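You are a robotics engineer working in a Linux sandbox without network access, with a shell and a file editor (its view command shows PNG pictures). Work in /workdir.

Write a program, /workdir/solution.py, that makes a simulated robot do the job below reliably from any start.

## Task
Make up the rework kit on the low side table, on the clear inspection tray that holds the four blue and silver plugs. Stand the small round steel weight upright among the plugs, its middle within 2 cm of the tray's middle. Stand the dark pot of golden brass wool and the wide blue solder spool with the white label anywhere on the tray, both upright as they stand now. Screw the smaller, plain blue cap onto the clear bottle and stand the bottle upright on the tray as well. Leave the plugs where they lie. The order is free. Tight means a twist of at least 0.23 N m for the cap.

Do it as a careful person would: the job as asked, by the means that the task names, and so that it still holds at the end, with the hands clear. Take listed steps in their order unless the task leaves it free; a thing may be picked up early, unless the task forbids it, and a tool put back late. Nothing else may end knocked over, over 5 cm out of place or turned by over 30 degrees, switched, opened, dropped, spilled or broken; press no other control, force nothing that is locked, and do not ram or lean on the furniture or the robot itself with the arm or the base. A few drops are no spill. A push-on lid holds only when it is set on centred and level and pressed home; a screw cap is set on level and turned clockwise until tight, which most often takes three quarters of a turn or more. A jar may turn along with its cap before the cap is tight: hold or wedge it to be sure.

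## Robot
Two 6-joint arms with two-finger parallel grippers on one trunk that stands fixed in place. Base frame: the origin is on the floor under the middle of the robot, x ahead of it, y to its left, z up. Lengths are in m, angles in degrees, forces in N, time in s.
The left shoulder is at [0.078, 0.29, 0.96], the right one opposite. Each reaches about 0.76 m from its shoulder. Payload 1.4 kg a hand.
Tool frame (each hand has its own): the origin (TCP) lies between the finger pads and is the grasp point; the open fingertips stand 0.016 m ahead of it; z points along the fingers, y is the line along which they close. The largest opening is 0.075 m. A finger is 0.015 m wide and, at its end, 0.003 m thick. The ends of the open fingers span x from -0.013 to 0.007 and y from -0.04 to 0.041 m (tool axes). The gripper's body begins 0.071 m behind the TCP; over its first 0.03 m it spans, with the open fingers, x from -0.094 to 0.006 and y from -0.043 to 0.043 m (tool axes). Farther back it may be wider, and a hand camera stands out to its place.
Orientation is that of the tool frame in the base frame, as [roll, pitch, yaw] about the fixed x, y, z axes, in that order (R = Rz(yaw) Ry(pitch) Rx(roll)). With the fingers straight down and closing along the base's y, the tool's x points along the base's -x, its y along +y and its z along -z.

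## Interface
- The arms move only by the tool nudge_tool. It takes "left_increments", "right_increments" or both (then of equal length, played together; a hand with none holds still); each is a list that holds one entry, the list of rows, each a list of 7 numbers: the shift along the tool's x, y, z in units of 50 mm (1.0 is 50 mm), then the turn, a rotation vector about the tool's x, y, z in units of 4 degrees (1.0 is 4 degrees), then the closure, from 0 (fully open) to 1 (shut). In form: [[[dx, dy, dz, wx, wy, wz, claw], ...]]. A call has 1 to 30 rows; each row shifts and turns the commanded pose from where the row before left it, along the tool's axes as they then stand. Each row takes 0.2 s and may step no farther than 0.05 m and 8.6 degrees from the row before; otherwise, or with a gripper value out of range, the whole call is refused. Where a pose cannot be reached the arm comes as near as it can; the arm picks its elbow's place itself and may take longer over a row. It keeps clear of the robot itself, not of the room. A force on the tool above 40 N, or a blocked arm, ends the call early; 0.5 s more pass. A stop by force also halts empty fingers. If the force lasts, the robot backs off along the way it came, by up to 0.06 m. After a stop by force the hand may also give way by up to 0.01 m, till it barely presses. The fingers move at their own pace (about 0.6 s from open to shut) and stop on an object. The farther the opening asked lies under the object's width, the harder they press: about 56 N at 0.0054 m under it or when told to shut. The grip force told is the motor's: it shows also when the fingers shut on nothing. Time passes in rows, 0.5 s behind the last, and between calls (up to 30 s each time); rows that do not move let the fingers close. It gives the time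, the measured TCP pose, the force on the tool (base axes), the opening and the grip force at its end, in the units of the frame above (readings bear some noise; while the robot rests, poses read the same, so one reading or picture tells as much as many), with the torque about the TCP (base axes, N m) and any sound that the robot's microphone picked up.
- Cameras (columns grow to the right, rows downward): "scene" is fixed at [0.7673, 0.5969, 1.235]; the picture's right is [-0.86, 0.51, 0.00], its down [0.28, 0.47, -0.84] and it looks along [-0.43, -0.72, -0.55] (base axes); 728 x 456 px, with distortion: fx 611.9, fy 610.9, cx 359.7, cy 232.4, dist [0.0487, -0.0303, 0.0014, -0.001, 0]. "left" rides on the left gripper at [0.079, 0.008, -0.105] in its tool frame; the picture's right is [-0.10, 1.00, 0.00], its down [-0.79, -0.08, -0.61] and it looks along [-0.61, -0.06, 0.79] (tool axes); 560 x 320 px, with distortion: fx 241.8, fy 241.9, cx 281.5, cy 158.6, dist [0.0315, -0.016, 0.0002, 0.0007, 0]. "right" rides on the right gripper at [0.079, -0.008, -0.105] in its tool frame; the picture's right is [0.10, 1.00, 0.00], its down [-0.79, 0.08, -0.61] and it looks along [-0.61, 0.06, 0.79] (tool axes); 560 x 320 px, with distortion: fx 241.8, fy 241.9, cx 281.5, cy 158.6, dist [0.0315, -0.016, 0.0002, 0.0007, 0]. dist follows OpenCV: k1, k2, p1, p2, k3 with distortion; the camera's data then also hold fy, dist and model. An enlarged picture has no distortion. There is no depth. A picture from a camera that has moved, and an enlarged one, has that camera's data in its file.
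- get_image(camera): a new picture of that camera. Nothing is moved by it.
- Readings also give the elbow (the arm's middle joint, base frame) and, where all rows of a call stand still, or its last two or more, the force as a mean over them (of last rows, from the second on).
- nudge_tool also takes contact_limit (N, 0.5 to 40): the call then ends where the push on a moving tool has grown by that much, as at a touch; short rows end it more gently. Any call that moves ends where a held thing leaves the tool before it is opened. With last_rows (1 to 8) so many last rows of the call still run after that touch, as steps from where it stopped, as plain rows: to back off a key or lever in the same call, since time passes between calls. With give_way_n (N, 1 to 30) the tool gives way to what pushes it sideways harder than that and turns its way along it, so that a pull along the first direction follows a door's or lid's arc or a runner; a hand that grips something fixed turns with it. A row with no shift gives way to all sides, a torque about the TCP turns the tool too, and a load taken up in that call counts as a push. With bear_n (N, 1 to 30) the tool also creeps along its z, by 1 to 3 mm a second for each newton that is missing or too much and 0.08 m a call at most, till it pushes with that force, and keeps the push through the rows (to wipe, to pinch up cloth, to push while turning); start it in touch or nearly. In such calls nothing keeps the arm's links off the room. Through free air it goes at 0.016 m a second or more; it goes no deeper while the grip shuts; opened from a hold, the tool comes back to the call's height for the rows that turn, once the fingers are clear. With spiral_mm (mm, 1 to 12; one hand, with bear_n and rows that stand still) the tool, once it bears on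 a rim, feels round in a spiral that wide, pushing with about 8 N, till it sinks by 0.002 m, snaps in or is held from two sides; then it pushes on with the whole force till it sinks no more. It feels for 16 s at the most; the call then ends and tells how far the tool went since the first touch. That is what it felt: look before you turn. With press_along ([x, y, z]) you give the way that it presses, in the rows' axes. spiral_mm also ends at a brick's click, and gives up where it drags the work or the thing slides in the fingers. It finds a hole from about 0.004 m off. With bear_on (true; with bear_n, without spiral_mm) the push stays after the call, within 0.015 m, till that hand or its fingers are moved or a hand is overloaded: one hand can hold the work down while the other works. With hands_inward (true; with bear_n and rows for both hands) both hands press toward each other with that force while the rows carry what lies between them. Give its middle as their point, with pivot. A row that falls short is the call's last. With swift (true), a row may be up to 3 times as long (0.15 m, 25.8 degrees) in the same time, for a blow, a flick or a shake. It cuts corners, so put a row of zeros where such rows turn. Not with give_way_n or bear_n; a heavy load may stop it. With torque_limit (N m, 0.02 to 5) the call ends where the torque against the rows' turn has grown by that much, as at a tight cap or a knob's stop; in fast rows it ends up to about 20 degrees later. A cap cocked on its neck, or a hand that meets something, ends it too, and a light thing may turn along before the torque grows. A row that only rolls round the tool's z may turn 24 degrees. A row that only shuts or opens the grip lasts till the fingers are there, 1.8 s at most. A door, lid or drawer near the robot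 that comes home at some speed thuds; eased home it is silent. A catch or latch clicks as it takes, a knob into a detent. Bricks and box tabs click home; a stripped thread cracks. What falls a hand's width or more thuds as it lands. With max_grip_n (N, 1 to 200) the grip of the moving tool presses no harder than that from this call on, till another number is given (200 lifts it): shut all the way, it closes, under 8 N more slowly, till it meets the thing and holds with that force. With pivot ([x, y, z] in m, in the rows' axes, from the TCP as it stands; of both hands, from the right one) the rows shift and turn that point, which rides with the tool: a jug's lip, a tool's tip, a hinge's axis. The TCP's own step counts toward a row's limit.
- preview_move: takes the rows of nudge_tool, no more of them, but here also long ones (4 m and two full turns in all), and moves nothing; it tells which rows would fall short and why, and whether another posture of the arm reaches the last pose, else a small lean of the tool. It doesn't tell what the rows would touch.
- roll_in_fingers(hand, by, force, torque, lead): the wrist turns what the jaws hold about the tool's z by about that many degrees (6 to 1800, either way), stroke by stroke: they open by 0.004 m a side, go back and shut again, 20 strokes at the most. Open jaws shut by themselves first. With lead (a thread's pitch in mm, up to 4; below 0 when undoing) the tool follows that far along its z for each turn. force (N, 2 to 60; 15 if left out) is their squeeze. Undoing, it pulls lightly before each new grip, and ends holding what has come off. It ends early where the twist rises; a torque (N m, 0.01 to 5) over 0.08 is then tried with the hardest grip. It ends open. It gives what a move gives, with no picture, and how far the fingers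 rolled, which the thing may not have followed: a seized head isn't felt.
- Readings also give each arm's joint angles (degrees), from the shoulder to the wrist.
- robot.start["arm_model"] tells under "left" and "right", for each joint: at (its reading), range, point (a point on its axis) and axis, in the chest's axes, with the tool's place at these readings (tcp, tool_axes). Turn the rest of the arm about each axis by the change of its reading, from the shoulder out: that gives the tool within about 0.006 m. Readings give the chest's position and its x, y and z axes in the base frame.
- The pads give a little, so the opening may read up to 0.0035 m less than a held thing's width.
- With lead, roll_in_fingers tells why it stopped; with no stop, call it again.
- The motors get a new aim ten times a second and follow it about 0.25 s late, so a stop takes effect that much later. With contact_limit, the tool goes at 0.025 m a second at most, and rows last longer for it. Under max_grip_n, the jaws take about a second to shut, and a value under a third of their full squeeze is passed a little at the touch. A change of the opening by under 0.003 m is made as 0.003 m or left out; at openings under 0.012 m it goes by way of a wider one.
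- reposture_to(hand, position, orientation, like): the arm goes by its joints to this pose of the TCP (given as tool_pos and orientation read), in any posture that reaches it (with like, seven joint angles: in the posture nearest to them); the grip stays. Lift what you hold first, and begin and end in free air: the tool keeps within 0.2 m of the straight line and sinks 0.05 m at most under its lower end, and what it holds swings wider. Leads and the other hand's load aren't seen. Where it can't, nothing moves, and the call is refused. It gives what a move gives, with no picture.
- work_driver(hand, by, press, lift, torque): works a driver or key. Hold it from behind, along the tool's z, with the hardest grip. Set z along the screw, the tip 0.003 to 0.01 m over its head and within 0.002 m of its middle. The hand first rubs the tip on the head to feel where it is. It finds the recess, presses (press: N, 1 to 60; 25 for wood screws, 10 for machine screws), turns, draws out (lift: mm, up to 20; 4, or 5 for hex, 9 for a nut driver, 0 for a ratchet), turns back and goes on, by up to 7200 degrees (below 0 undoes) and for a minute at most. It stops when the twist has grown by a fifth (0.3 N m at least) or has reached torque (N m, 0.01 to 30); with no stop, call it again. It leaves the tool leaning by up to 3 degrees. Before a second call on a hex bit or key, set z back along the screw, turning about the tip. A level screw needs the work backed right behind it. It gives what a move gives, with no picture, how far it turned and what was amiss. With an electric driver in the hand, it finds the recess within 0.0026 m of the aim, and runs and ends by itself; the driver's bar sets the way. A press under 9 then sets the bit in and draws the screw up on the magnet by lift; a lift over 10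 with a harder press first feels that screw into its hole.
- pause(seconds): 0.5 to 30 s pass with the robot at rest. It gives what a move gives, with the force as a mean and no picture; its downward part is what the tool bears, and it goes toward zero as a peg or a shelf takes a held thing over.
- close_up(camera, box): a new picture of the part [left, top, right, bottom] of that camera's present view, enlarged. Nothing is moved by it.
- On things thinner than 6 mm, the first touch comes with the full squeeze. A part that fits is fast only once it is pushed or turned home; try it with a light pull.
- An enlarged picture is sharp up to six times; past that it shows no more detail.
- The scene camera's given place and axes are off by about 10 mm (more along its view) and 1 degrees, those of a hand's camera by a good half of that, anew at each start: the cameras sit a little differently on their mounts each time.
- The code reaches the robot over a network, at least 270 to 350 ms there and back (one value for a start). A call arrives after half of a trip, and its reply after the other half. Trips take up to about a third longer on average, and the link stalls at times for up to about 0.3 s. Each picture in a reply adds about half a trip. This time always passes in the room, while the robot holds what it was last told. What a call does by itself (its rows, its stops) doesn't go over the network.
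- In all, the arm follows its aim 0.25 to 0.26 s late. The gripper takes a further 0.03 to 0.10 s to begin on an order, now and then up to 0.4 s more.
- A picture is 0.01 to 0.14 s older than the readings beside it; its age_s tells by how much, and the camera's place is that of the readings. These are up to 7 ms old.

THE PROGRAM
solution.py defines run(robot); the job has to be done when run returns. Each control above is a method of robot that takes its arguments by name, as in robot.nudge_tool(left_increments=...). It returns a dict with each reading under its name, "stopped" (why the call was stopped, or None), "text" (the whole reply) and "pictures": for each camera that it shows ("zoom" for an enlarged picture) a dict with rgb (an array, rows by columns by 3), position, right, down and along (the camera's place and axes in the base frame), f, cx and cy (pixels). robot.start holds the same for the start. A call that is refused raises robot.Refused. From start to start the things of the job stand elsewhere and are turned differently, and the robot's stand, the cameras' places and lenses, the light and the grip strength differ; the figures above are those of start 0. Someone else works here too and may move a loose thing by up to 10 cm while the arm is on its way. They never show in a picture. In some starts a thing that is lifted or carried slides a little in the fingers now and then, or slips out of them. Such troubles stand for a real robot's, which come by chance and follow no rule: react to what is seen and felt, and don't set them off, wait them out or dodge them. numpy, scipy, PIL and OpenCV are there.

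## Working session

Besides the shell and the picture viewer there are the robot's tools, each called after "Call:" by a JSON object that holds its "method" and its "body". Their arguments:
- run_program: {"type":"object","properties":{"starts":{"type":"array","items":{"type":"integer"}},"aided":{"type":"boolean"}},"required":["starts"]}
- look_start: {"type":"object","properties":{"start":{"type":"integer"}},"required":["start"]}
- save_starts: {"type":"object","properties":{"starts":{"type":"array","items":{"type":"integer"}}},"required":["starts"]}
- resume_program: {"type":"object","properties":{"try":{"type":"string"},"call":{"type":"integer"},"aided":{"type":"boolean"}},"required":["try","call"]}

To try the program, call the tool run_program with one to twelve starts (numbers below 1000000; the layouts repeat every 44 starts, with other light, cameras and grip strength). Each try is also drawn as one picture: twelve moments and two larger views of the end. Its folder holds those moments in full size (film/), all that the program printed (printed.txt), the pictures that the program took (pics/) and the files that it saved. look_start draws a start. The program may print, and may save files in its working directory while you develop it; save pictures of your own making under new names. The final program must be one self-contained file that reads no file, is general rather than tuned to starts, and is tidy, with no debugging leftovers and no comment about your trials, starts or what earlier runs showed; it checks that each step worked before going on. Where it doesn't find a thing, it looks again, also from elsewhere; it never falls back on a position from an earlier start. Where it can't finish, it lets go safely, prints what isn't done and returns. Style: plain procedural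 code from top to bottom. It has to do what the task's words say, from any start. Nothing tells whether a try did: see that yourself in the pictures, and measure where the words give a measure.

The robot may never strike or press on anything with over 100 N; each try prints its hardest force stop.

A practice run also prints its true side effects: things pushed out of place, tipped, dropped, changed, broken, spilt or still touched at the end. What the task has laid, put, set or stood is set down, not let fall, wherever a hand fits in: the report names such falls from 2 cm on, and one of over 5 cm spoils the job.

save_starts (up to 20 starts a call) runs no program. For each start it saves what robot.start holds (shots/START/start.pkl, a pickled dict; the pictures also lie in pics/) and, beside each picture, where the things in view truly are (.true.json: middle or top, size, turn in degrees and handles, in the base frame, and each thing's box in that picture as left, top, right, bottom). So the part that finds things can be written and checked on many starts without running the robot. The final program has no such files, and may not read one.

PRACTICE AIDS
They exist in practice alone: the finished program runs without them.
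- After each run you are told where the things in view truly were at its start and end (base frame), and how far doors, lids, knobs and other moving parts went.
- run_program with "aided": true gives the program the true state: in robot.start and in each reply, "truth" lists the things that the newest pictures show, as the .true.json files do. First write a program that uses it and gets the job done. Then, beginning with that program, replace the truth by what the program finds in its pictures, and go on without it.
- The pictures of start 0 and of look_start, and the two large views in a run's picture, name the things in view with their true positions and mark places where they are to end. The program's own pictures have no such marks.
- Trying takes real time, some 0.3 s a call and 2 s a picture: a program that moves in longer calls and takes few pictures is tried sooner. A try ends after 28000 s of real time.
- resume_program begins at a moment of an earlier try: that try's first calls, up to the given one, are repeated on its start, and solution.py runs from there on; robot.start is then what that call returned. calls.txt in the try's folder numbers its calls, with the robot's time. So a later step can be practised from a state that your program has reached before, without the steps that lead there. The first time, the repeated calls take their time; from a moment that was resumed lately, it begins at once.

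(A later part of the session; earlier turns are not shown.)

```bash
cd /workdir && wc -l src/*.py && cat src/f_look.py
```

```text
   308 src/a_head.py
   424 src/b_vision.py
   158 src/c_body.py
   368 src/d_plan.py
   137 src/e_move.py
   297 src/f_look.py
   194 src/g_act.py
   171 src/h_cap.py
    89 src/z_run.py
  2146 total


# ----------------------------------------------------------------------------------------------
# Looking
# ----------------------------------------------------------------------------------------------
SEARCH_ORDER = ("tray", "spool", "pot", "cap", "capped bottle", "bottle", "weight")
WORKSPACE = np.array([0.55, -0.02, TABLE_TOP])
FIRM_FIT = 0.55

# How a thing that has fallen may have come to rest: leaning on something, or lying on its side.
FALLEN_AXES = [turn(np.radians(lean) * level(angle)) for lean, count in ((15, 8), (30, 8), (90, 20))
               for angle in np.arange(count) * 2 * np.pi / count]


def search_tray(views, centre, reach):
    """The tray's best pose: its four blue plugs suggest poses, and its rim and ribs decide."""
    positions, step = grid(centre, reach, 0.006), np.radians(4)
    yaws, suggested = np.arange(0, np.pi, step), []
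    plugs = np.array([(x, y + d, PLUG_TOP - 0.006) for x, y in PLUG_PLACES for d in (-0.01, 0.01)])
    around = np.array([(x + d, y, PLUG_TOP - 0.006) for x, y in PLUG_PLACES for d in (-0.03, 0.03)])
    for view in views:
        pose = camera_pose(view)
        blue = (view["planes"][..., BLUE] > 0.25 * view["planes"][..., GREY] + 8) & (view["covered"] == 0)
        blur = 0.006 * view["f"] / np.linalg.norm(centre - pose[0])
        blue = np.minimum(cv2.GaussianBlur(blue.astype(np.float32), (0, 0), blur), 0.3)
        scores = np.array([[sample(blue, project(view, positions[:, None] + points @ turn(UP * yaw).T, pose)[0]).sum(1)
                            for points in (plugs, around)] for yaw in yaws])
        scores = scores[:, 0] - scores[:, 1]
        for _ in range(12):
            k, i = np.unravel_index(scores.argmax(), scores.shape)
            suggested.append((positions[i], yaws[k]))
            alike, near = abs(np.sin(yaws - yaws[k])) < 0.2, np.linalg.norm(positions - positions[i], axis=1) < 0.025
            scores[np.ix_(alike, near)] = -np.inf
    best = (-np.inf, centre, 0.0)
    for position, yaw in suggested:
        near = grid(position, 0.012, 0.004)
        for angle in yaw + np.radians([-6, -3, 0, 3, 6]):
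            scores = evidence(views, "tray", near, turn(UP * angle), 0.005)
            best = max(best, (scores.max(), near[scores.argmax()], angle), key=score_of)
    return best


def search_machine(views):
    """Finds the machine, which faces the table and stands clear of the robot. Returns the evidence."""
    centre, rough = table_middle() * [1, 1, 0], []
    for yaw in np.radians(np.arange(0, 360, 6)):
        axes = turn(UP * yaw)
        front = max([(point - centre) @ axes[:, 0] for point in table_points()], default=0) + 0.01
        for middle in centre + (grid(np.zeros(3), 0.3, 0.12)[:18] + [front + 0.36, 0, 0]) @ axes.T:
            robot = -middle @ axes
            if robot[0] < -0.1 or abs(robot[1]) > CABINET_HALF + 0.1:
                near = middle + grid(np.zeros(3), 0.0525, 0.015) @ axes.T
                scores = evidence(views, "machine", near, axes, 0.02)
                rough.append((scores.max(), near[scores.argmax()], yaw))
    best = (-np.inf, centre, 0.0)
    for _, position, rough_yaw in sorted(rough, key=score_of)[-8:]:
        for yaw in rough_yaw + np.radians(np.arange(-4, 4.1, 1.0)):
            near = grid(position, 0.027, 0.003)
            scores = evidence(views, "machine", near, turn(UP * yaw), 0.007)
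            best = max(best, (scores.max(), near[scores.argmax()], yaw), key=score_of)
    put_machine(best[1], turn(UP * best[2]))
    return best[0]


def frame_box(camera, points, margin):
    """The part of a camera's view, in its pixels, that holds these points with a margin (m)."""
    view = dict(job["lens"][camera])
    if camera != "scene":
        position, axes = view["tool"] = read_pose(camera)
        view["place"], view["axes"] = position + axes @ view["place"], axes @ view["axes"]
    pixels, depths = project(view, np.array(points))
    pad = margin * view["f"] / np.maximum(depths, 0.05)[:, None]
    size = np.array(view["size"], float)
    low, high = np.clip((pixels - pad).min(0), 0, size), np.clip((pixels + pad).max(0), 0, size)
    half = size / 2 * np.clip(((high - low) / size).max(), 0.2, 1)
    middle = np.clip((low + high) / 2, half, size - half)
    return [int(round(value)) for value in np.r_[middle - half, middle + half]]


def note_lenses(start):
    """Keeps each camera's lens, and its place in the base frame or on its tool."""
    job["lens"] = {}
    for camera, picture in start["pictures"].items():
        view = make_view(camera, picture)
        lens = {key: view[key] for key in ("camera", "f", "centre", "place", "axes")}
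        if camera != "scene":
            position, axes = view["tool"]
            lens["place"], lens["axes"] = (view["place"] - position) @ axes, axes.T @ view["axes"]
        job["lens"][camera] = dict(lens, size=picture["rgb"].shape[1::-1])


def take(camera, points=None, margin=0.04):
    """A new view from a camera: all of it, or enlarged around some points."""
    box = [0, 0, *job["lens"][camera]["size"]] if points is None else frame_box(camera, points, margin)
    return make_view(camera, job["robot"].close_up(camera=camera, box=box)["pictures"]["zoom"])


def where_seen(view, name, reach=0.009):
    """Score, share in sight and position of the best match close to a thing's estimate; of like ones the nearest."""
    positions = grid(place_of(name), reach, 0.0015)
    scores, shares = match(view, name, positions, axes_of(name), 0.002)
    best = (scores - 6 * np.linalg.norm(positions - place_of(name), axis=1)).argmax()
    return scores[best], shares[best], positions[best]


def things_shown(view, names):
    """The things that a view shows where they should be, and by how much their scores pass chance."""
    shown, eye = {}, camera_pose(view)[0]
    for name in names:
        score, share, position = where_seen(view, name)
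        excess = score - CHANCE[name] * min(share / 0.6, 1)
        sideways = np.linalg.norm(np.cross(position - place_of(name), unit(position - eye)))
        if excess > 0 and share > 0.25 and sideways < 0.005:
            shown[name] = excess
    return shown


def absorb(view):
    """Updates the estimate from a view, and notes the things that it shows where they should be."""
    start, names = job["state"].copy(), [name for name in THINGS if name in job["known"]]
    fingers = [] if view["camera"] == "scene" else ["fingers"]
    view["covered"], view["fields"] = view["border"].copy(), {}
    if fingers and job["cover"].diagonal()[SLOT[view["camera"] + " mount"]][:3].max() > 0.002 ** 2:
        align(view, fingers)
        refine(view, fingers, start)
        start, fingers = job["state"].copy(), []
    view["fields"] = {}
    cover_robot(view)
    view["seen"] = []
    if not names:
        return
    align(view, names)
    shown = things_shown(view, names)
    # While an arm's errors are unknown, some one outline can be made to fit almost any picture.
    if sum(shown.values()) > (0 if view["camera"] in job["aligned"] else FIRM_FIT):
        job["aligned"].add(view["camera"])
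        view["seen"] = list(shown)
        refine(view, view["seen"] + fingers, start)
    else:
        job["state"] = start


def take_all(points=None, margin=0.07):
    """Views from all cameras, enlarged around these points or else around all that is on the table."""
    if points is None:
        points = [place_of(name) + 0.08 * UP for name in job["known"]] + table_points() + list(job["lost"].values())
    return [take(camera, points, margin) for camera in CAMERAS]


def search_closely(views, name, foot, axes):
    """The best evidence, foot and axes of a lying thing close to this pose."""
    middles, finds = grid(foot + half_height(name) * axes[:, 2], 0.006, 0.0015), []
    for turned in turn(np.outer(np.radians(np.arange(-12, 13, 4)), UP)) @ axes:
        feet = resting(name, middles, turned)
        scores = evidence(views, name, feet, turned, 0.003)
        finds.append((scores.max(), feet[scores.argmax()], turned))
    return max(finds, key=score_of)


def search_fallen(views, name, centre, reach, closely):
    """Finds of a thing that leans or lies. They count for less, as what slips mostly stays upright."""
    rough = [search(views, name, centre, reach, axes, 0.004) for axes in FALLEN_AXES]
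    lying = sorted((found for found in rough if found[2][2, 2] < 0.1), key=score_of)[-4:] if closely else []
    close = [search_closely(views, name, foot, axes) for _, foot, axes in lying]
    return [(score - less, foot, axes) for finds, less in ((rough, 0.2), (close, 0.1)) for score, foot, axes in finds]


def search_near(views, name, centre, reach, may_lean=False):
    """The best evidence, position and axes of a thing within reach of a centre."""
    if name == "tray":
        score, position, yaw = search_tray(views, centre, reach)
        return score, position, turn(UP * yaw)
    finds = [search(views, name, centre, reach, np.eye(3), 0.003)]
    if may_lean:
        finds += search_fallen(views, name, centre, reach / 3, closely=score_of(finds[0]) < FOUND + 0.15)
    if name == "cap" and "bottle" in standing():
        for height in np.linspace(CAP_SEAT, NECK_TOP, 5):
            feet = grid(place_of("bottle") + height * UP, 0.006, 0.002)
            scores = evidence(views, name, feet, np.eye(3), 0.003)
            finds.append((scores.max(), feet[scores.argmax()], np.eye(3)))
    return max(finds, key=score_of)


def enter(views, name, position, axes):
    """Enters a thing that has been found, and fits it to the views."""
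    if axes[2, 2] < 0.99:
        job["fallen"].add(name)
    height, lean = (0.004, 0.12) if name in job["fallen"] else (0.0003, 0.002)
    put(name, position, axes, [0.008, 0.008, height, lean, lean, 0.03 if name == "tray" else lean])
    for view in views:
        absorb(view)


def follow_up(views):
    """Searches for what the views don't show in its place. Tells whether all is as it was.

    It takes more to doubt a thing that some views do show, that has been set on the tray, or that was doubted before.
    """
    unchanged = True
    for name in standing():
        position = place_of(name)
        here = evidence(views, name, grid(position, 0.003, 0.0015), axes_of(name), 0.003).max()
        if here > FOUND:
            continue
        trust = 0.3 * (sum(name in view["seen"] for view in views) + is_placed(name))
        score, elsewhere, axes = search_near(views, name, np.r_[position[:2], TABLE_TOP], 0.12, name in job["fallen"])
        if score > max(FOUND, 0.2 + trust) and np.linalg.norm(elsewhere - position) > 0.009:
            print(f"The {name} has moved.")
            enter(views, name, elsewhere, axes)
            unchanged = False
        elif here < -0.2 - trust - 0.2 * job["doubted"].count(name):
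            print(f"The {name} is not seen where it was.")
            job["doubted"].append(name)
            mark_lost(name)
            unchanged = False
    return unchanged


def review():
    """Looks with all cameras. Returns the things that each saw in their places, and whether all is as it was."""
    views = take_all()
    for view in views:
        absorb(view)
    return {view["camera"]: view["seen"] for view in views}, follow_up(views)


def search_lost(views, least, may_lean=False):
    """Searches the views for all that is lost, and enters what has at least this evidence."""
    for name in [name for name in SEARCH_ORDER if name in job["lost"]]:
        reach = 0.3 if name == "tray" else 0.36
        score, position, axes = search_near(views, name, job["lost"][name], reach, may_lean or name in job["fallen"])
        if score > least:
            enter(views, name, position, axes)


def find_lost():
    """Looks for all that is lost, from ever more places. Tells whether all is found."""
    views = []
    for attempt in range(7):
        if not job["lost"]:
            break
        if attempt:
            idle = [hand for hand in HANDS if not load_of(hand)]
            hand, point = idle[attempt % len(idle)], next(iter(job["lost"].values()))
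            if len(idle) > 1:
                park(other_hand(hand))
            point = point + (attempt > 2) * 0.12 * level(np.array(1.6 * attempt))
            any(travel(hand, way) for way in viewing_ways(hand, point)[:4])
        if attempt == 3 and not job["tight"] and "capped bottle" in job["lost"]:
            job["lost"].update(dict.fromkeys(("cap", "bottle"), job["lost"].pop("capped bottle")))
        # A thing that may lie any way round is only told by views of one moment, which agree best.
        if attempt == 0 or job["fallen"] & set(job["lost"]):
            views = new_views = take_all(margin=0.16)
        else:
            new_views = [take(hand)]
            views = views[-4:] + new_views
        for view in new_views:
            absorb(view)
        search_lost(views, FOUND + 0.15 - 0.03 * attempt, attempt > 2)
        if attempt and (attempt == 6 or not job["lost"]):
            park(hand)
    return not job["lost"]


def survey(start):
    """Finds the machine, the tray and the things, and the errors of the arms and cameras."""
    note_lenses(start)
    views = [make_view(camera, start["pictures"][camera]) for camera in CAMERAS]
    cover_robot(views[0])
    job["lost"] = dict.fromkeys(("tray", "spool", "pot", "cap"), WORKSPACE)
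    for name in list(job["lost"]):
        score, position, axes = search_near(views[:1], name, WORKSPACE, 0.3 if name == "tray" else 0.36)
        if score > 0.05:
            put(name, position, axes)
    for view in views:
        absorb(view)
    # Leaning about its own place, a hand draws its wrist back from whatever may hang above the table.
    starts = {hand: present_way(hand) for hand in HANDS}
    for headings in ((-20, -5), (-40, -35), (5, 25)):
        for hand, heading in zip(HANDS, headings):
            move(hand, [np.r_[starts[hand][:3] - 0.03 * UP, heading, 30]])
        for hand in HANDS:
            views.append(take(hand))
            absorb(views[-1])
        search_lost(views, FOUND)
        if search_machine(views) > 0.8:
            break
    job["lost"].update(bottle=table_middle(), weight=table_middle())
    for hand in HANDS:
        park(hand)
    views += take_all(margin=0.16)
    for view in views[-3:]:
        absorb(view)
    follow_up(views[-5:])
    search_machine(views)
    search_lost(views[-5:], FOUND)
    find_lost()
```

```bash
cd /workdir && cat src/z_run.py && cat dev/build.sh
```

```text
# ----------------------------------------------------------------------------------------------
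# The job
# ----------------------------------------------------------------------------------------------
KIT = ("weight", "pot", "spool", "capped bottle")
STEP_WORDS = {"weight": "standing the weight among the plugs", "pot": "standing the pot on the tray",
              "spool": "standing the spool on the tray", "cap": "screwing the cap tight",
              "capped bottle": "standing the bottle on the tray"}


def is_placed(name):
    if name not in KIT or not {name, "tray"} <= set(standing()) or name in job["fallen"] or lean_of(name) > UPRIGHT:
        return False
    offset = abs((place_of(name) - place_of("tray")) @ axes_of("tray"))[:2]
    return np.linalg.norm(offset) < 0.016 if name == "weight" else (offset < TRAY_HALF - DRUMS[name][0][0]).all()


def steps_left():
    steps = [name for name in KIT[:3] if not is_placed(name)] + ["cap"] * (not job["tight"])
    return steps + ["capped bottle"] * (not is_placed("capped bottle"))


def is_hemmed_in(step):
    return step in SQUAT and max(merits.max() for merits, _ in grips_on(step).values()) < 0.5


def do_step(step):
    if step == "cap":
        return cap_bottle()
    later = [name for name in KIT if name != step and not is_placed(name)]
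    return carry(step, "tray", *goal_spots(step, later))


def free_hands():
    """Sets down on the table whatever a hand still holds, and draws both hands back."""
    for name, hand in list(job["held"].items()):
        spots = free_spots(name)
        if not set_down(hand, name, None, spots, 3 * np.linalg.norm(spots - place_of(name), axis=1)) and load_of(hand):
            here = present_way(hand)
            feel_down(hand, here, place_of(name)[2] - TABLE_TOP + 0.012)
            if load_of(hand):
                let_go(hand, name, place_of(name))
                job["fallen"].add(name)
    for hand in sorted(HANDS, key=lambda side: -true_pose(side)[0][0]):
        park(hand)
        if job["claw"][hand] > 0:
            grip(hand, FULL_OPENING)


def take_stock():
    """Brings the estimate of where everything stands up to date."""
    review()
    find_lost()
    if cap_is_seated():
        join_cap(place_of("bottle"))


def work():
    """Does step after step. One that keeps failing, or whose thing is hemmed in, waits for the others."""
    failures = dict.fromkeys(STEP_WORDS, 0)
    for _ in range(40):
        steps = [step for step in steps_left() if failures[step] < 7 and (job["tight"] or step != "capped bottle")]
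        if not steps or job["lost"]:
            return
        step = min(steps, key=lambda step: failures[step] // 2 + is_hemmed_in(step) + 2 * (step == "capped bottle"))
        failures[step] += not do_step(step)
        free_hands()
        take_stock()


def run(robot):
    job.clear()
    job.update(robot=robot, reading=robot.start, tight=False, turned=0.0, vacated=[], doubted=[])
    job.update(lean={hand: np.zeros(6) for hand in HANDS}, claw=dict.fromkeys(HANDS, 0.0))
    job.update({"failed grips": {}, "tried holds": [], "random": np.random.default_rng(0)})
    reset_estimate()
    try:
        survey(robot.start)
        work()
    except robot.Refused as refusal:
        print("The robot refused a call:", refusal)
        free_hands()
    for name in job["lost"]:
        print(f"The {name} could not be found.")
    for step in steps_left():
        print(f"Not done: {STEP_WORDS[step]}.")
    if not steps_left():
        print("The kit is made up.")
#!/bin/bash
cd /workdir; cat src/[a-z]_*.py dev/dbg.py "$@" > solution.py
if [ -n "$SNAP" ]; then python - <<P >> solution.py
import base64,zlib
print('def restore(robot):\n    import base64,zlib\n    begin(robot); job.update(pickle.loads(zlib.decompress(base64.b64decode(%r))))'%base64.b64encode(zlib.compress(open('$SNAP','rb').read())))
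P
fi
python -c "import ast;ast.parse(open('solution.py').read())"; wc -l solution.py
```

```bash
cd /workdir && cat src/a_head.py
```

```text
"""Makes up the rework kit on the inspection tray."""
import itertools

import cv2
import numpy as np
from scipy.spatial.transform import Rotation

# ----------------------------------------------------------------------------------------------
# Dimensions (metres and degrees)
# ----------------------------------------------------------------------------------------------
UP = np.array([0.0, 0.0, 1.0])
HANDS = ("left", "right")
CAMERAS = ("scene", *HANDS)
ARM_BASE = {"left": np.array([0.06, 0.3, 0.96]), "right": np.array([0.06, -0.3, 0.96])}
SHOULDER_OUT, UPPER_ARM, FOREARM, WRIST_LINK, ELBOW_BEND = 0.02, 0.264, 0.2522, 0.074, 13.75
WRIST_TO_TCP = np.array([0.0435, 0.0, 0.1666])
CAMERA_ON_TOOL = np.array([0.079, 0.0, -0.105])
FULL_OPENING = 0.075

TABLE_TOP = 0.66
TRAY_HALF = np.array([0.151, 0.106])
TRAY_FLOOR, TRAY_CROSS, TRAY_RIBS, TRAY_RIM, PLUG_TOP = 0.004, 0.01, 0.013, 0.016, 0.024
QUADRANTS = np.array([(a, b) for a in (-1, 1) for b in (-1, 1)])
PLUG_PLACES, BAYS = QUADRANTS * [0.04, 0.055], QUADRANTS * [0.098, 0.0515]

# The boxes that the tray and its plugs are made of: x and y of the middle, half sizes, top, and margin to keep.
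TRAY_PARTS = [(0, 0, *TRAY_HALF, TRAY_FLOOR, 0.002),
              (0, 0, TRAY_HALF[0], 0.002, TRAY_CROSS, 0.005), (0, 0, 0.002, TRAY_HALF[1], TRAY_CROSS, 0.005),
              *[(0, s * (TRAY_HALF[1] - 0.0025), TRAY_HALF[0], 0.0025, TRAY_RIM, 0.003) for s in (-1, 1)],
              *[(s * (TRAY_HALF[0] - 0.0025), 0, 0.0025, TRAY_HALF[1], TRAY_RIM, 0.003) for s in (-1, 1)],
              *[(x, y, 0.0095, 0.025, PLUG_TOP, 0.005) for x, y in PLUG_PLACES]]

# The inspection machine, from the floor under its drawer's knob; x points into it. Its reel and
# its stiff tape hang over the side table.
KNOB_HEIGHT, CABINET_TOP, CABINET_HALF, TAPE_HALF = 0.652, 0.727, 0.307, 0.012
REEL = np.array([-0.428, 0.118, 1.175])
END_PLATE = np.array([(-0.105, 0.064, 0.855), (-0.01, 0.064, 0.876)])
TAPE = np.array([(-0.428, 0.127, 1.067), (-0.374, 0.126, 1.008), (-0.312, 0.117, 0.956), (-0.232, 0.099, 0.92),
                 (-0.127, 0.08, 0.882), (-0.041, 0.063, 0.876), (0.1, 0.055, 0.874)])

# Each round thing is a stack of drums: radius, bottom, top.
DRUMS = {
    "cap": [(0.0235, 0.0, 0.026)],
    "spool": [(0.0338, 0.037, 0.04), (0.0338, 0.0, 0.003), (0.029, 0.003, 0.037)],
    "pot": [(0.0275, 0.0, 0.025), (0.02, 0.025, 0.036)],
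    "weight": [(0.0158, 0.0, 0.027), (0.0096, 0.036, 0.043), (0.005, 0.027, 0.036)],
    "bottle": [(0.0343, 0.0, 0.09), (0.018, 0.113, 0.136), (0.029, 0.09, 0.113)],
    "capped bottle": [(0.0343, 0.0, 0.09), (0.0235, 0.118, 0.144), (0.029, 0.09, 0.113)],
}
THINGS = list(DRUMS) + ["tray"]

# Picture planes, and the drums whose outline shows in them: drum, plane, contrast (0: either way).
GREY, BLUE, GOLD = 0, 1, 2
OUTLINES = {
    "cap": [(0, BLUE, 1)],
    "spool": [(0, BLUE, 1), (1, BLUE, 1)],
    "pot": [(0, GREY, -1)],
    "weight": [(0, GREY, 0), (1, GREY, 0)],
    "bottle": [(0, GREY, 0)],
    "capped bottle": [(0, GREY, 0), (1, BLUE, 1)],
}
# An outline's score in one picture that chance alone may give, and the evidence that makes a find.
CHANCE = {"cap": 0.5, "spool": 0.48, "pot": 0.55, "weight": 0.26, "bottle": 0.26, "capped bottle": 0.42,
          "tray": 0.3, "machine": 0.25}
FOUND = 0.35

# All that the program knows: the robot, its last readings, the estimate and its covariance, ...
job = {}


# ----------------------------------------------------------------------------------------------
# Geometry of the arms
# ----------------------------------------------------------------------------------------------
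def turn(vector):
    return Rotation.from_rotvec(vector).as_matrix()


def turn_vector(matrix):
    return Rotation.from_matrix(matrix).as_rotvec()


def level(angle):
    """The level unit vector(s) at this angle (radians) from the x axis."""
    return np.stack([np.cos(angle), np.sin(angle), np.zeros_like(angle, dtype=float)], -1)


def unit(vector):
    return vector / (np.linalg.norm(vector, axis=-1, keepdims=True) + 1e-12)


def tool_axes(heading, tilt):
    """Fingers leaning from straight down toward the heading, closing along a level line."""
    ahead, lean = level(np.radians(heading)), np.radians(np.asarray(tilt, float))[..., None]
    z = ahead * np.sin(lean) - UP * np.cos(lean)
    y = np.cross(UP, ahead)
    return np.stack([np.cross(y, z), y, z], -1)


def pose_of(way):
    """A way is a tool pose with level jaws, as x, y, z, heading and tilt."""
    return way[..., :3], tool_axes(way[..., 3], way[..., 4])


def way_of(position, axes):
    ahead = np.cross(axes[:, 1], UP)
    return np.r_[position, np.degrees([np.arctan2(ahead[1], ahead[0]), np.arctan2(axes[:, 2] @ ahead, -axes[2, 2])])]


def shifted(ways, lift, back=0.0):
    """Ways raised, and drawn back against their heading."""
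    shifts = np.asarray(lift)[..., None] * UP - np.asarray(back)[..., None] * level(np.radians(ways[..., 3]))
    return np.concatenate([ways[..., :3] + shifts, ways[..., 3:]], -1)


def rolled(way, angles):
    """A way turned clockwise about the vertical by each of these angles."""
    return way - np.outer(angles, [0, 0, 0, 1, 0])


def bearing(hand, points):
    offset = points[..., :3] - ARM_BASE[hand]
    return np.degrees(np.arctan2(offset[..., 1], offset[..., 0]))


def other_hand(hand):
    return HANDS[1 - HANDS.index(hand)]


def posture(hand, position, axes):
    """Inverse kinematics for one pose or many: joint angles, joint places and joint axes."""
    wrist = position - axes @ WRIST_TO_TCP
    base = ARM_BASE[hand] + 0 * wrist
    swing = np.arctan2((wrist - base)[..., 1], (wrist - base)[..., 0])
    out, across, z = level(swing), level(swing + np.pi / 2), axes[..., 2] + 0 * wrist
    side = (z * across).sum(-1)
    link = unit(z - side[..., None] * across)
    shoulder, fourth = base + SHOULDER_OUT * out, wrist - WRIST_LINK * link
    far, high = ((fourth - shoulder) * out).sum(-1), (fourth - shoulder)[..., 2]
    cosine = (far ** 2 + high ** 2 - UPPER_ARM ** 2 - FOREARM ** 2) / (2 * UPPER_ARM * FOREARM)
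    bend = np.arccos(np.clip(cosine, -1, 1))
    lift = np.arctan2(far, high) - np.arctan2(FOREARM * np.sin(bend), UPPER_ARM + FOREARM * np.cos(bend))
    elbow = shoulder + UPPER_ARM * (np.sin(lift)[..., None] * out + np.cos(lift)[..., None] * UP)
    pitch = np.arctan2((link * out).sum(-1), link[..., 2]) % (2 * np.pi)
    fifth = np.cross(across, link)
    roll = np.arctan2((axes[..., 0] * np.cross(z, fifth)).sum(-1), (axes[..., 0] * fifth).sum(-1))
    bend = bend + np.radians(ELBOW_BEND)
    angles = np.degrees(np.stack([swing, lift, bend, pitch - lift - bend, -np.arcsin(side), roll], -1))
    places = np.stack([base, shoulder, elbow, fourth, wrist, wrist], -2)
    directions = np.stack([UP + 0 * wrist, across, across, across, fifth, z], -2)
    return angles, places, directions


def read_pose(hand):
    """The tool's pose as the motors tell it."""
    reading = job["reading"]
    axes = Rotation.from_euler("xyz", reading[hand + "_orientation"], degrees=True).as_matrix()
    return np.array(reading[hand + "_tool_pos"], float), axes


# ----------------------------------------------------------------------------------------------
# The estimate: errors of the arms and cameras, and the poses of the things, with one covariance
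# ----------------------------------------------------------------------------------------------
SPREADS = {"scene": [0.012] * 3 + [0.02] * 3}
for _hand in HANDS:
    SPREADS[_hand + " joints"] = np.radians([1.0, 2.0, 2.0, 3.0, 3.0, 4.0])
    SPREADS[_hand + " play"] = np.radians([0.15, 0.12, 0.15, 0.25, 0.25, 0.25])
    SPREADS[_hand + " sag"] = np.radians([1.0, 1.0, 1.0])
    SPREADS[_hand + " mount"] = [0.005] * 3 + [0.009] * 3
for _name in THINGS:
    SPREADS[_name] = [0.03, 0.03, 0.0003, 0.002, 0.002, 0.1 if _name == "tray" else 0.002]
_ends = np.cumsum([len(spread) for spread in SPREADS.values()])
SLOT = {key: slice(end - len(SPREADS[key]), end) for key, end in zip(SPREADS, _ends)}
STATE_SIZE = _ends[-1]
USUAL_SAG = np.radians([0.7, 0.5, 2.0])


def reset_estimate():
    job.update(state=np.zeros(STATE_SIZE), axes={}, aligned={"scene"})
    job.update(known=set(), held={}, lost={}, fallen=set(), imagined={})
    job["cover"] = np.diag(np.concatenate(list(SPREADS.values())) ** 2)
    for hand in HANDS:
        job["state"][SLOT[hand + " sag"]] = USUAL_SAG


def loosen(key, spread):
    """Forgets how this part of the estimate hangs on the others, and gives it a new spread."""
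    job["cover"][SLOT[key], :] = 0
    job["cover"][:, SLOT[key]] = 0
    job["cover"][SLOT[key], SLOT[key]] = np.diag(np.square(spread))


def widen(key, spread):
    job["cover"][SLOT[key], SLOT[key]] += np.diag(np.square(spread))


def frame_of(name):
    """The frame in which a thing's pose is kept: the tool's while it is held, else the base's."""
    return true_pose(job["held"][name]) if name in job["held"] else (np.zeros(3), np.eye(3))


def put(name, position, axes=np.eye(3), spread=None):
    """Enters a thing into the estimate at this pose of its foot."""
    origin, frame = frame_of(name)
    job["state"][SLOT[name]] = np.r_[(position - origin) @ frame, np.zeros(3)]
    job["axes"][name] = frame.T @ axes
    loosen(name, SPREADS[name] if spread is None else spread)
    job["known"].add(name)
    job["lost"].pop(name, None)


def own_pose(name):
    state = job["state"][SLOT[name]]
    return state[:3].copy(), turn(state[3:]) @ job["axes"][name]


def place_of(name):
    origin, frame = frame_of(name)
    return origin + frame @ own_pose(name)[0]


def axes_of(name):
    return frame_of(name)[1] @ own_pose(name)[1]


def lean_of(name):
    return np.degrees(np.arccos(min(axes_of(name)[2, 2], 1.0)))


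def standing():
    return [name for name in THINGS if name in job["known"] and name not in job["held"]]


def load_of(hand):
    return [name for name, holder in job["held"].items() if holder == hand]


def joint_errors(hand, position, axes):
    """For one pose or many: the joints' errors, the loads that make three of them sag, their places and axes."""
    state = job["state"]
    _, places, directions = posture(hand, position, axes)
    hand_mass, arm_mass = position - axes @ [0.04, 0, 0.15], places[..., 2:4, :].mean(-2)
    levers = sum(weights * (mass[..., None, :] - places[..., 1:4, :])
                 for mass, weights in ((hand_mass, 1.2), (arm_mass, np.array([[1.5], [1.5], [0]]))))
    load = (levers * np.cross(directions[..., 1:4, :], UP)).sum(-1)
    errors = state[SLOT[hand + " joints"]] + state[SLOT[hand + " play"]] + 0 * places[..., 0]
    errors[..., 1:4] += state[SLOT[hand + " sag"]] * load
    return errors, load, places, directions


def as_read(hand, positions, axes):
    """Near enough, the poses that the motors read when the tool is truly at these."""
    errors, _, places, directions = joint_errors(hand, positions, axes)
    spins = -errors[..., None] * directions
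    return positions + np.cross(spins, positions[:, None] - places).sum(1), turn(spins.sum(1)) @ axes


def arm_error(hand, position, axes):
    """The rigid motion (turn, shift) from a read pose to the true one, and its derivatives."""
    errors, load, places, directions = joint_errors(hand, position, axes)
    spin, shift, twists = np.eye(3), np.zeros(3), np.zeros((6, 6))
    for j in range(6):
        place, direction = spin @ places[j] + shift, spin @ directions[j]
        twists[:, j] = np.r_[np.cross(place, direction), direction]
        step = turn(direction * errors[j])
        spin, shift = step @ spin, step @ (shift - place) + place
    slopes = np.zeros((6, STATE_SIZE))
    slopes[:, SLOT[hand + " joints"]] = slopes[:, SLOT[hand + " play"]] = twists
    slopes[:, SLOT[hand + " sag"]] = twists[:, 1:4] * load
    return spin, shift, slopes


def true_pose(hand):
    position, axes = read_pose(hand)
    spin, shift, _ = arm_error(hand, position, axes)
    return spin @ position + shift, spin @ axes


def present_way(hand):
    return way_of(*true_pose(hand))


def motor_pose(hand, position, axes):
    """The pose that the motors have to read for the tool to be truly at this one."""
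    read = position, axes
    for _ in range(4):
        spin, shift, _ = arm_error(hand, *read)
        read = spin.T @ (position - shift), spin.T @ axes
    return read


def camera_pose(view):
    """A view's true place and axes, and the derivatives of its twist by the estimate."""
    state, camera = job["state"], view["camera"]
    if np.array_equal(state, view.get("posed by")):
        return view["pose"]
    if camera == "scene":
        key, frame = "scene", np.eye(3)
        spin, shift, slopes = np.eye(3), np.zeros(3), np.zeros((6, STATE_SIZE))
    else:
        key, frame = camera + " mount", view["tool"][1]
        spin, shift, slopes = arm_error(camera, *view["tool"])
    error = state[SLOT[key]]
    eye = spin @ (view["place"] + frame @ error[:3]) + shift
    axes = spin @ turn(frame @ error[3:]) @ view["axes"]
    frame = spin @ frame
    slopes[:, SLOT[key]] = np.block([[frame, np.cross(eye, frame.T).T], [np.zeros((3, 3)), frame]])
    view["posed by"], view["pose"] = state.copy(), (eye, axes, slopes)
    return view["pose"]
```

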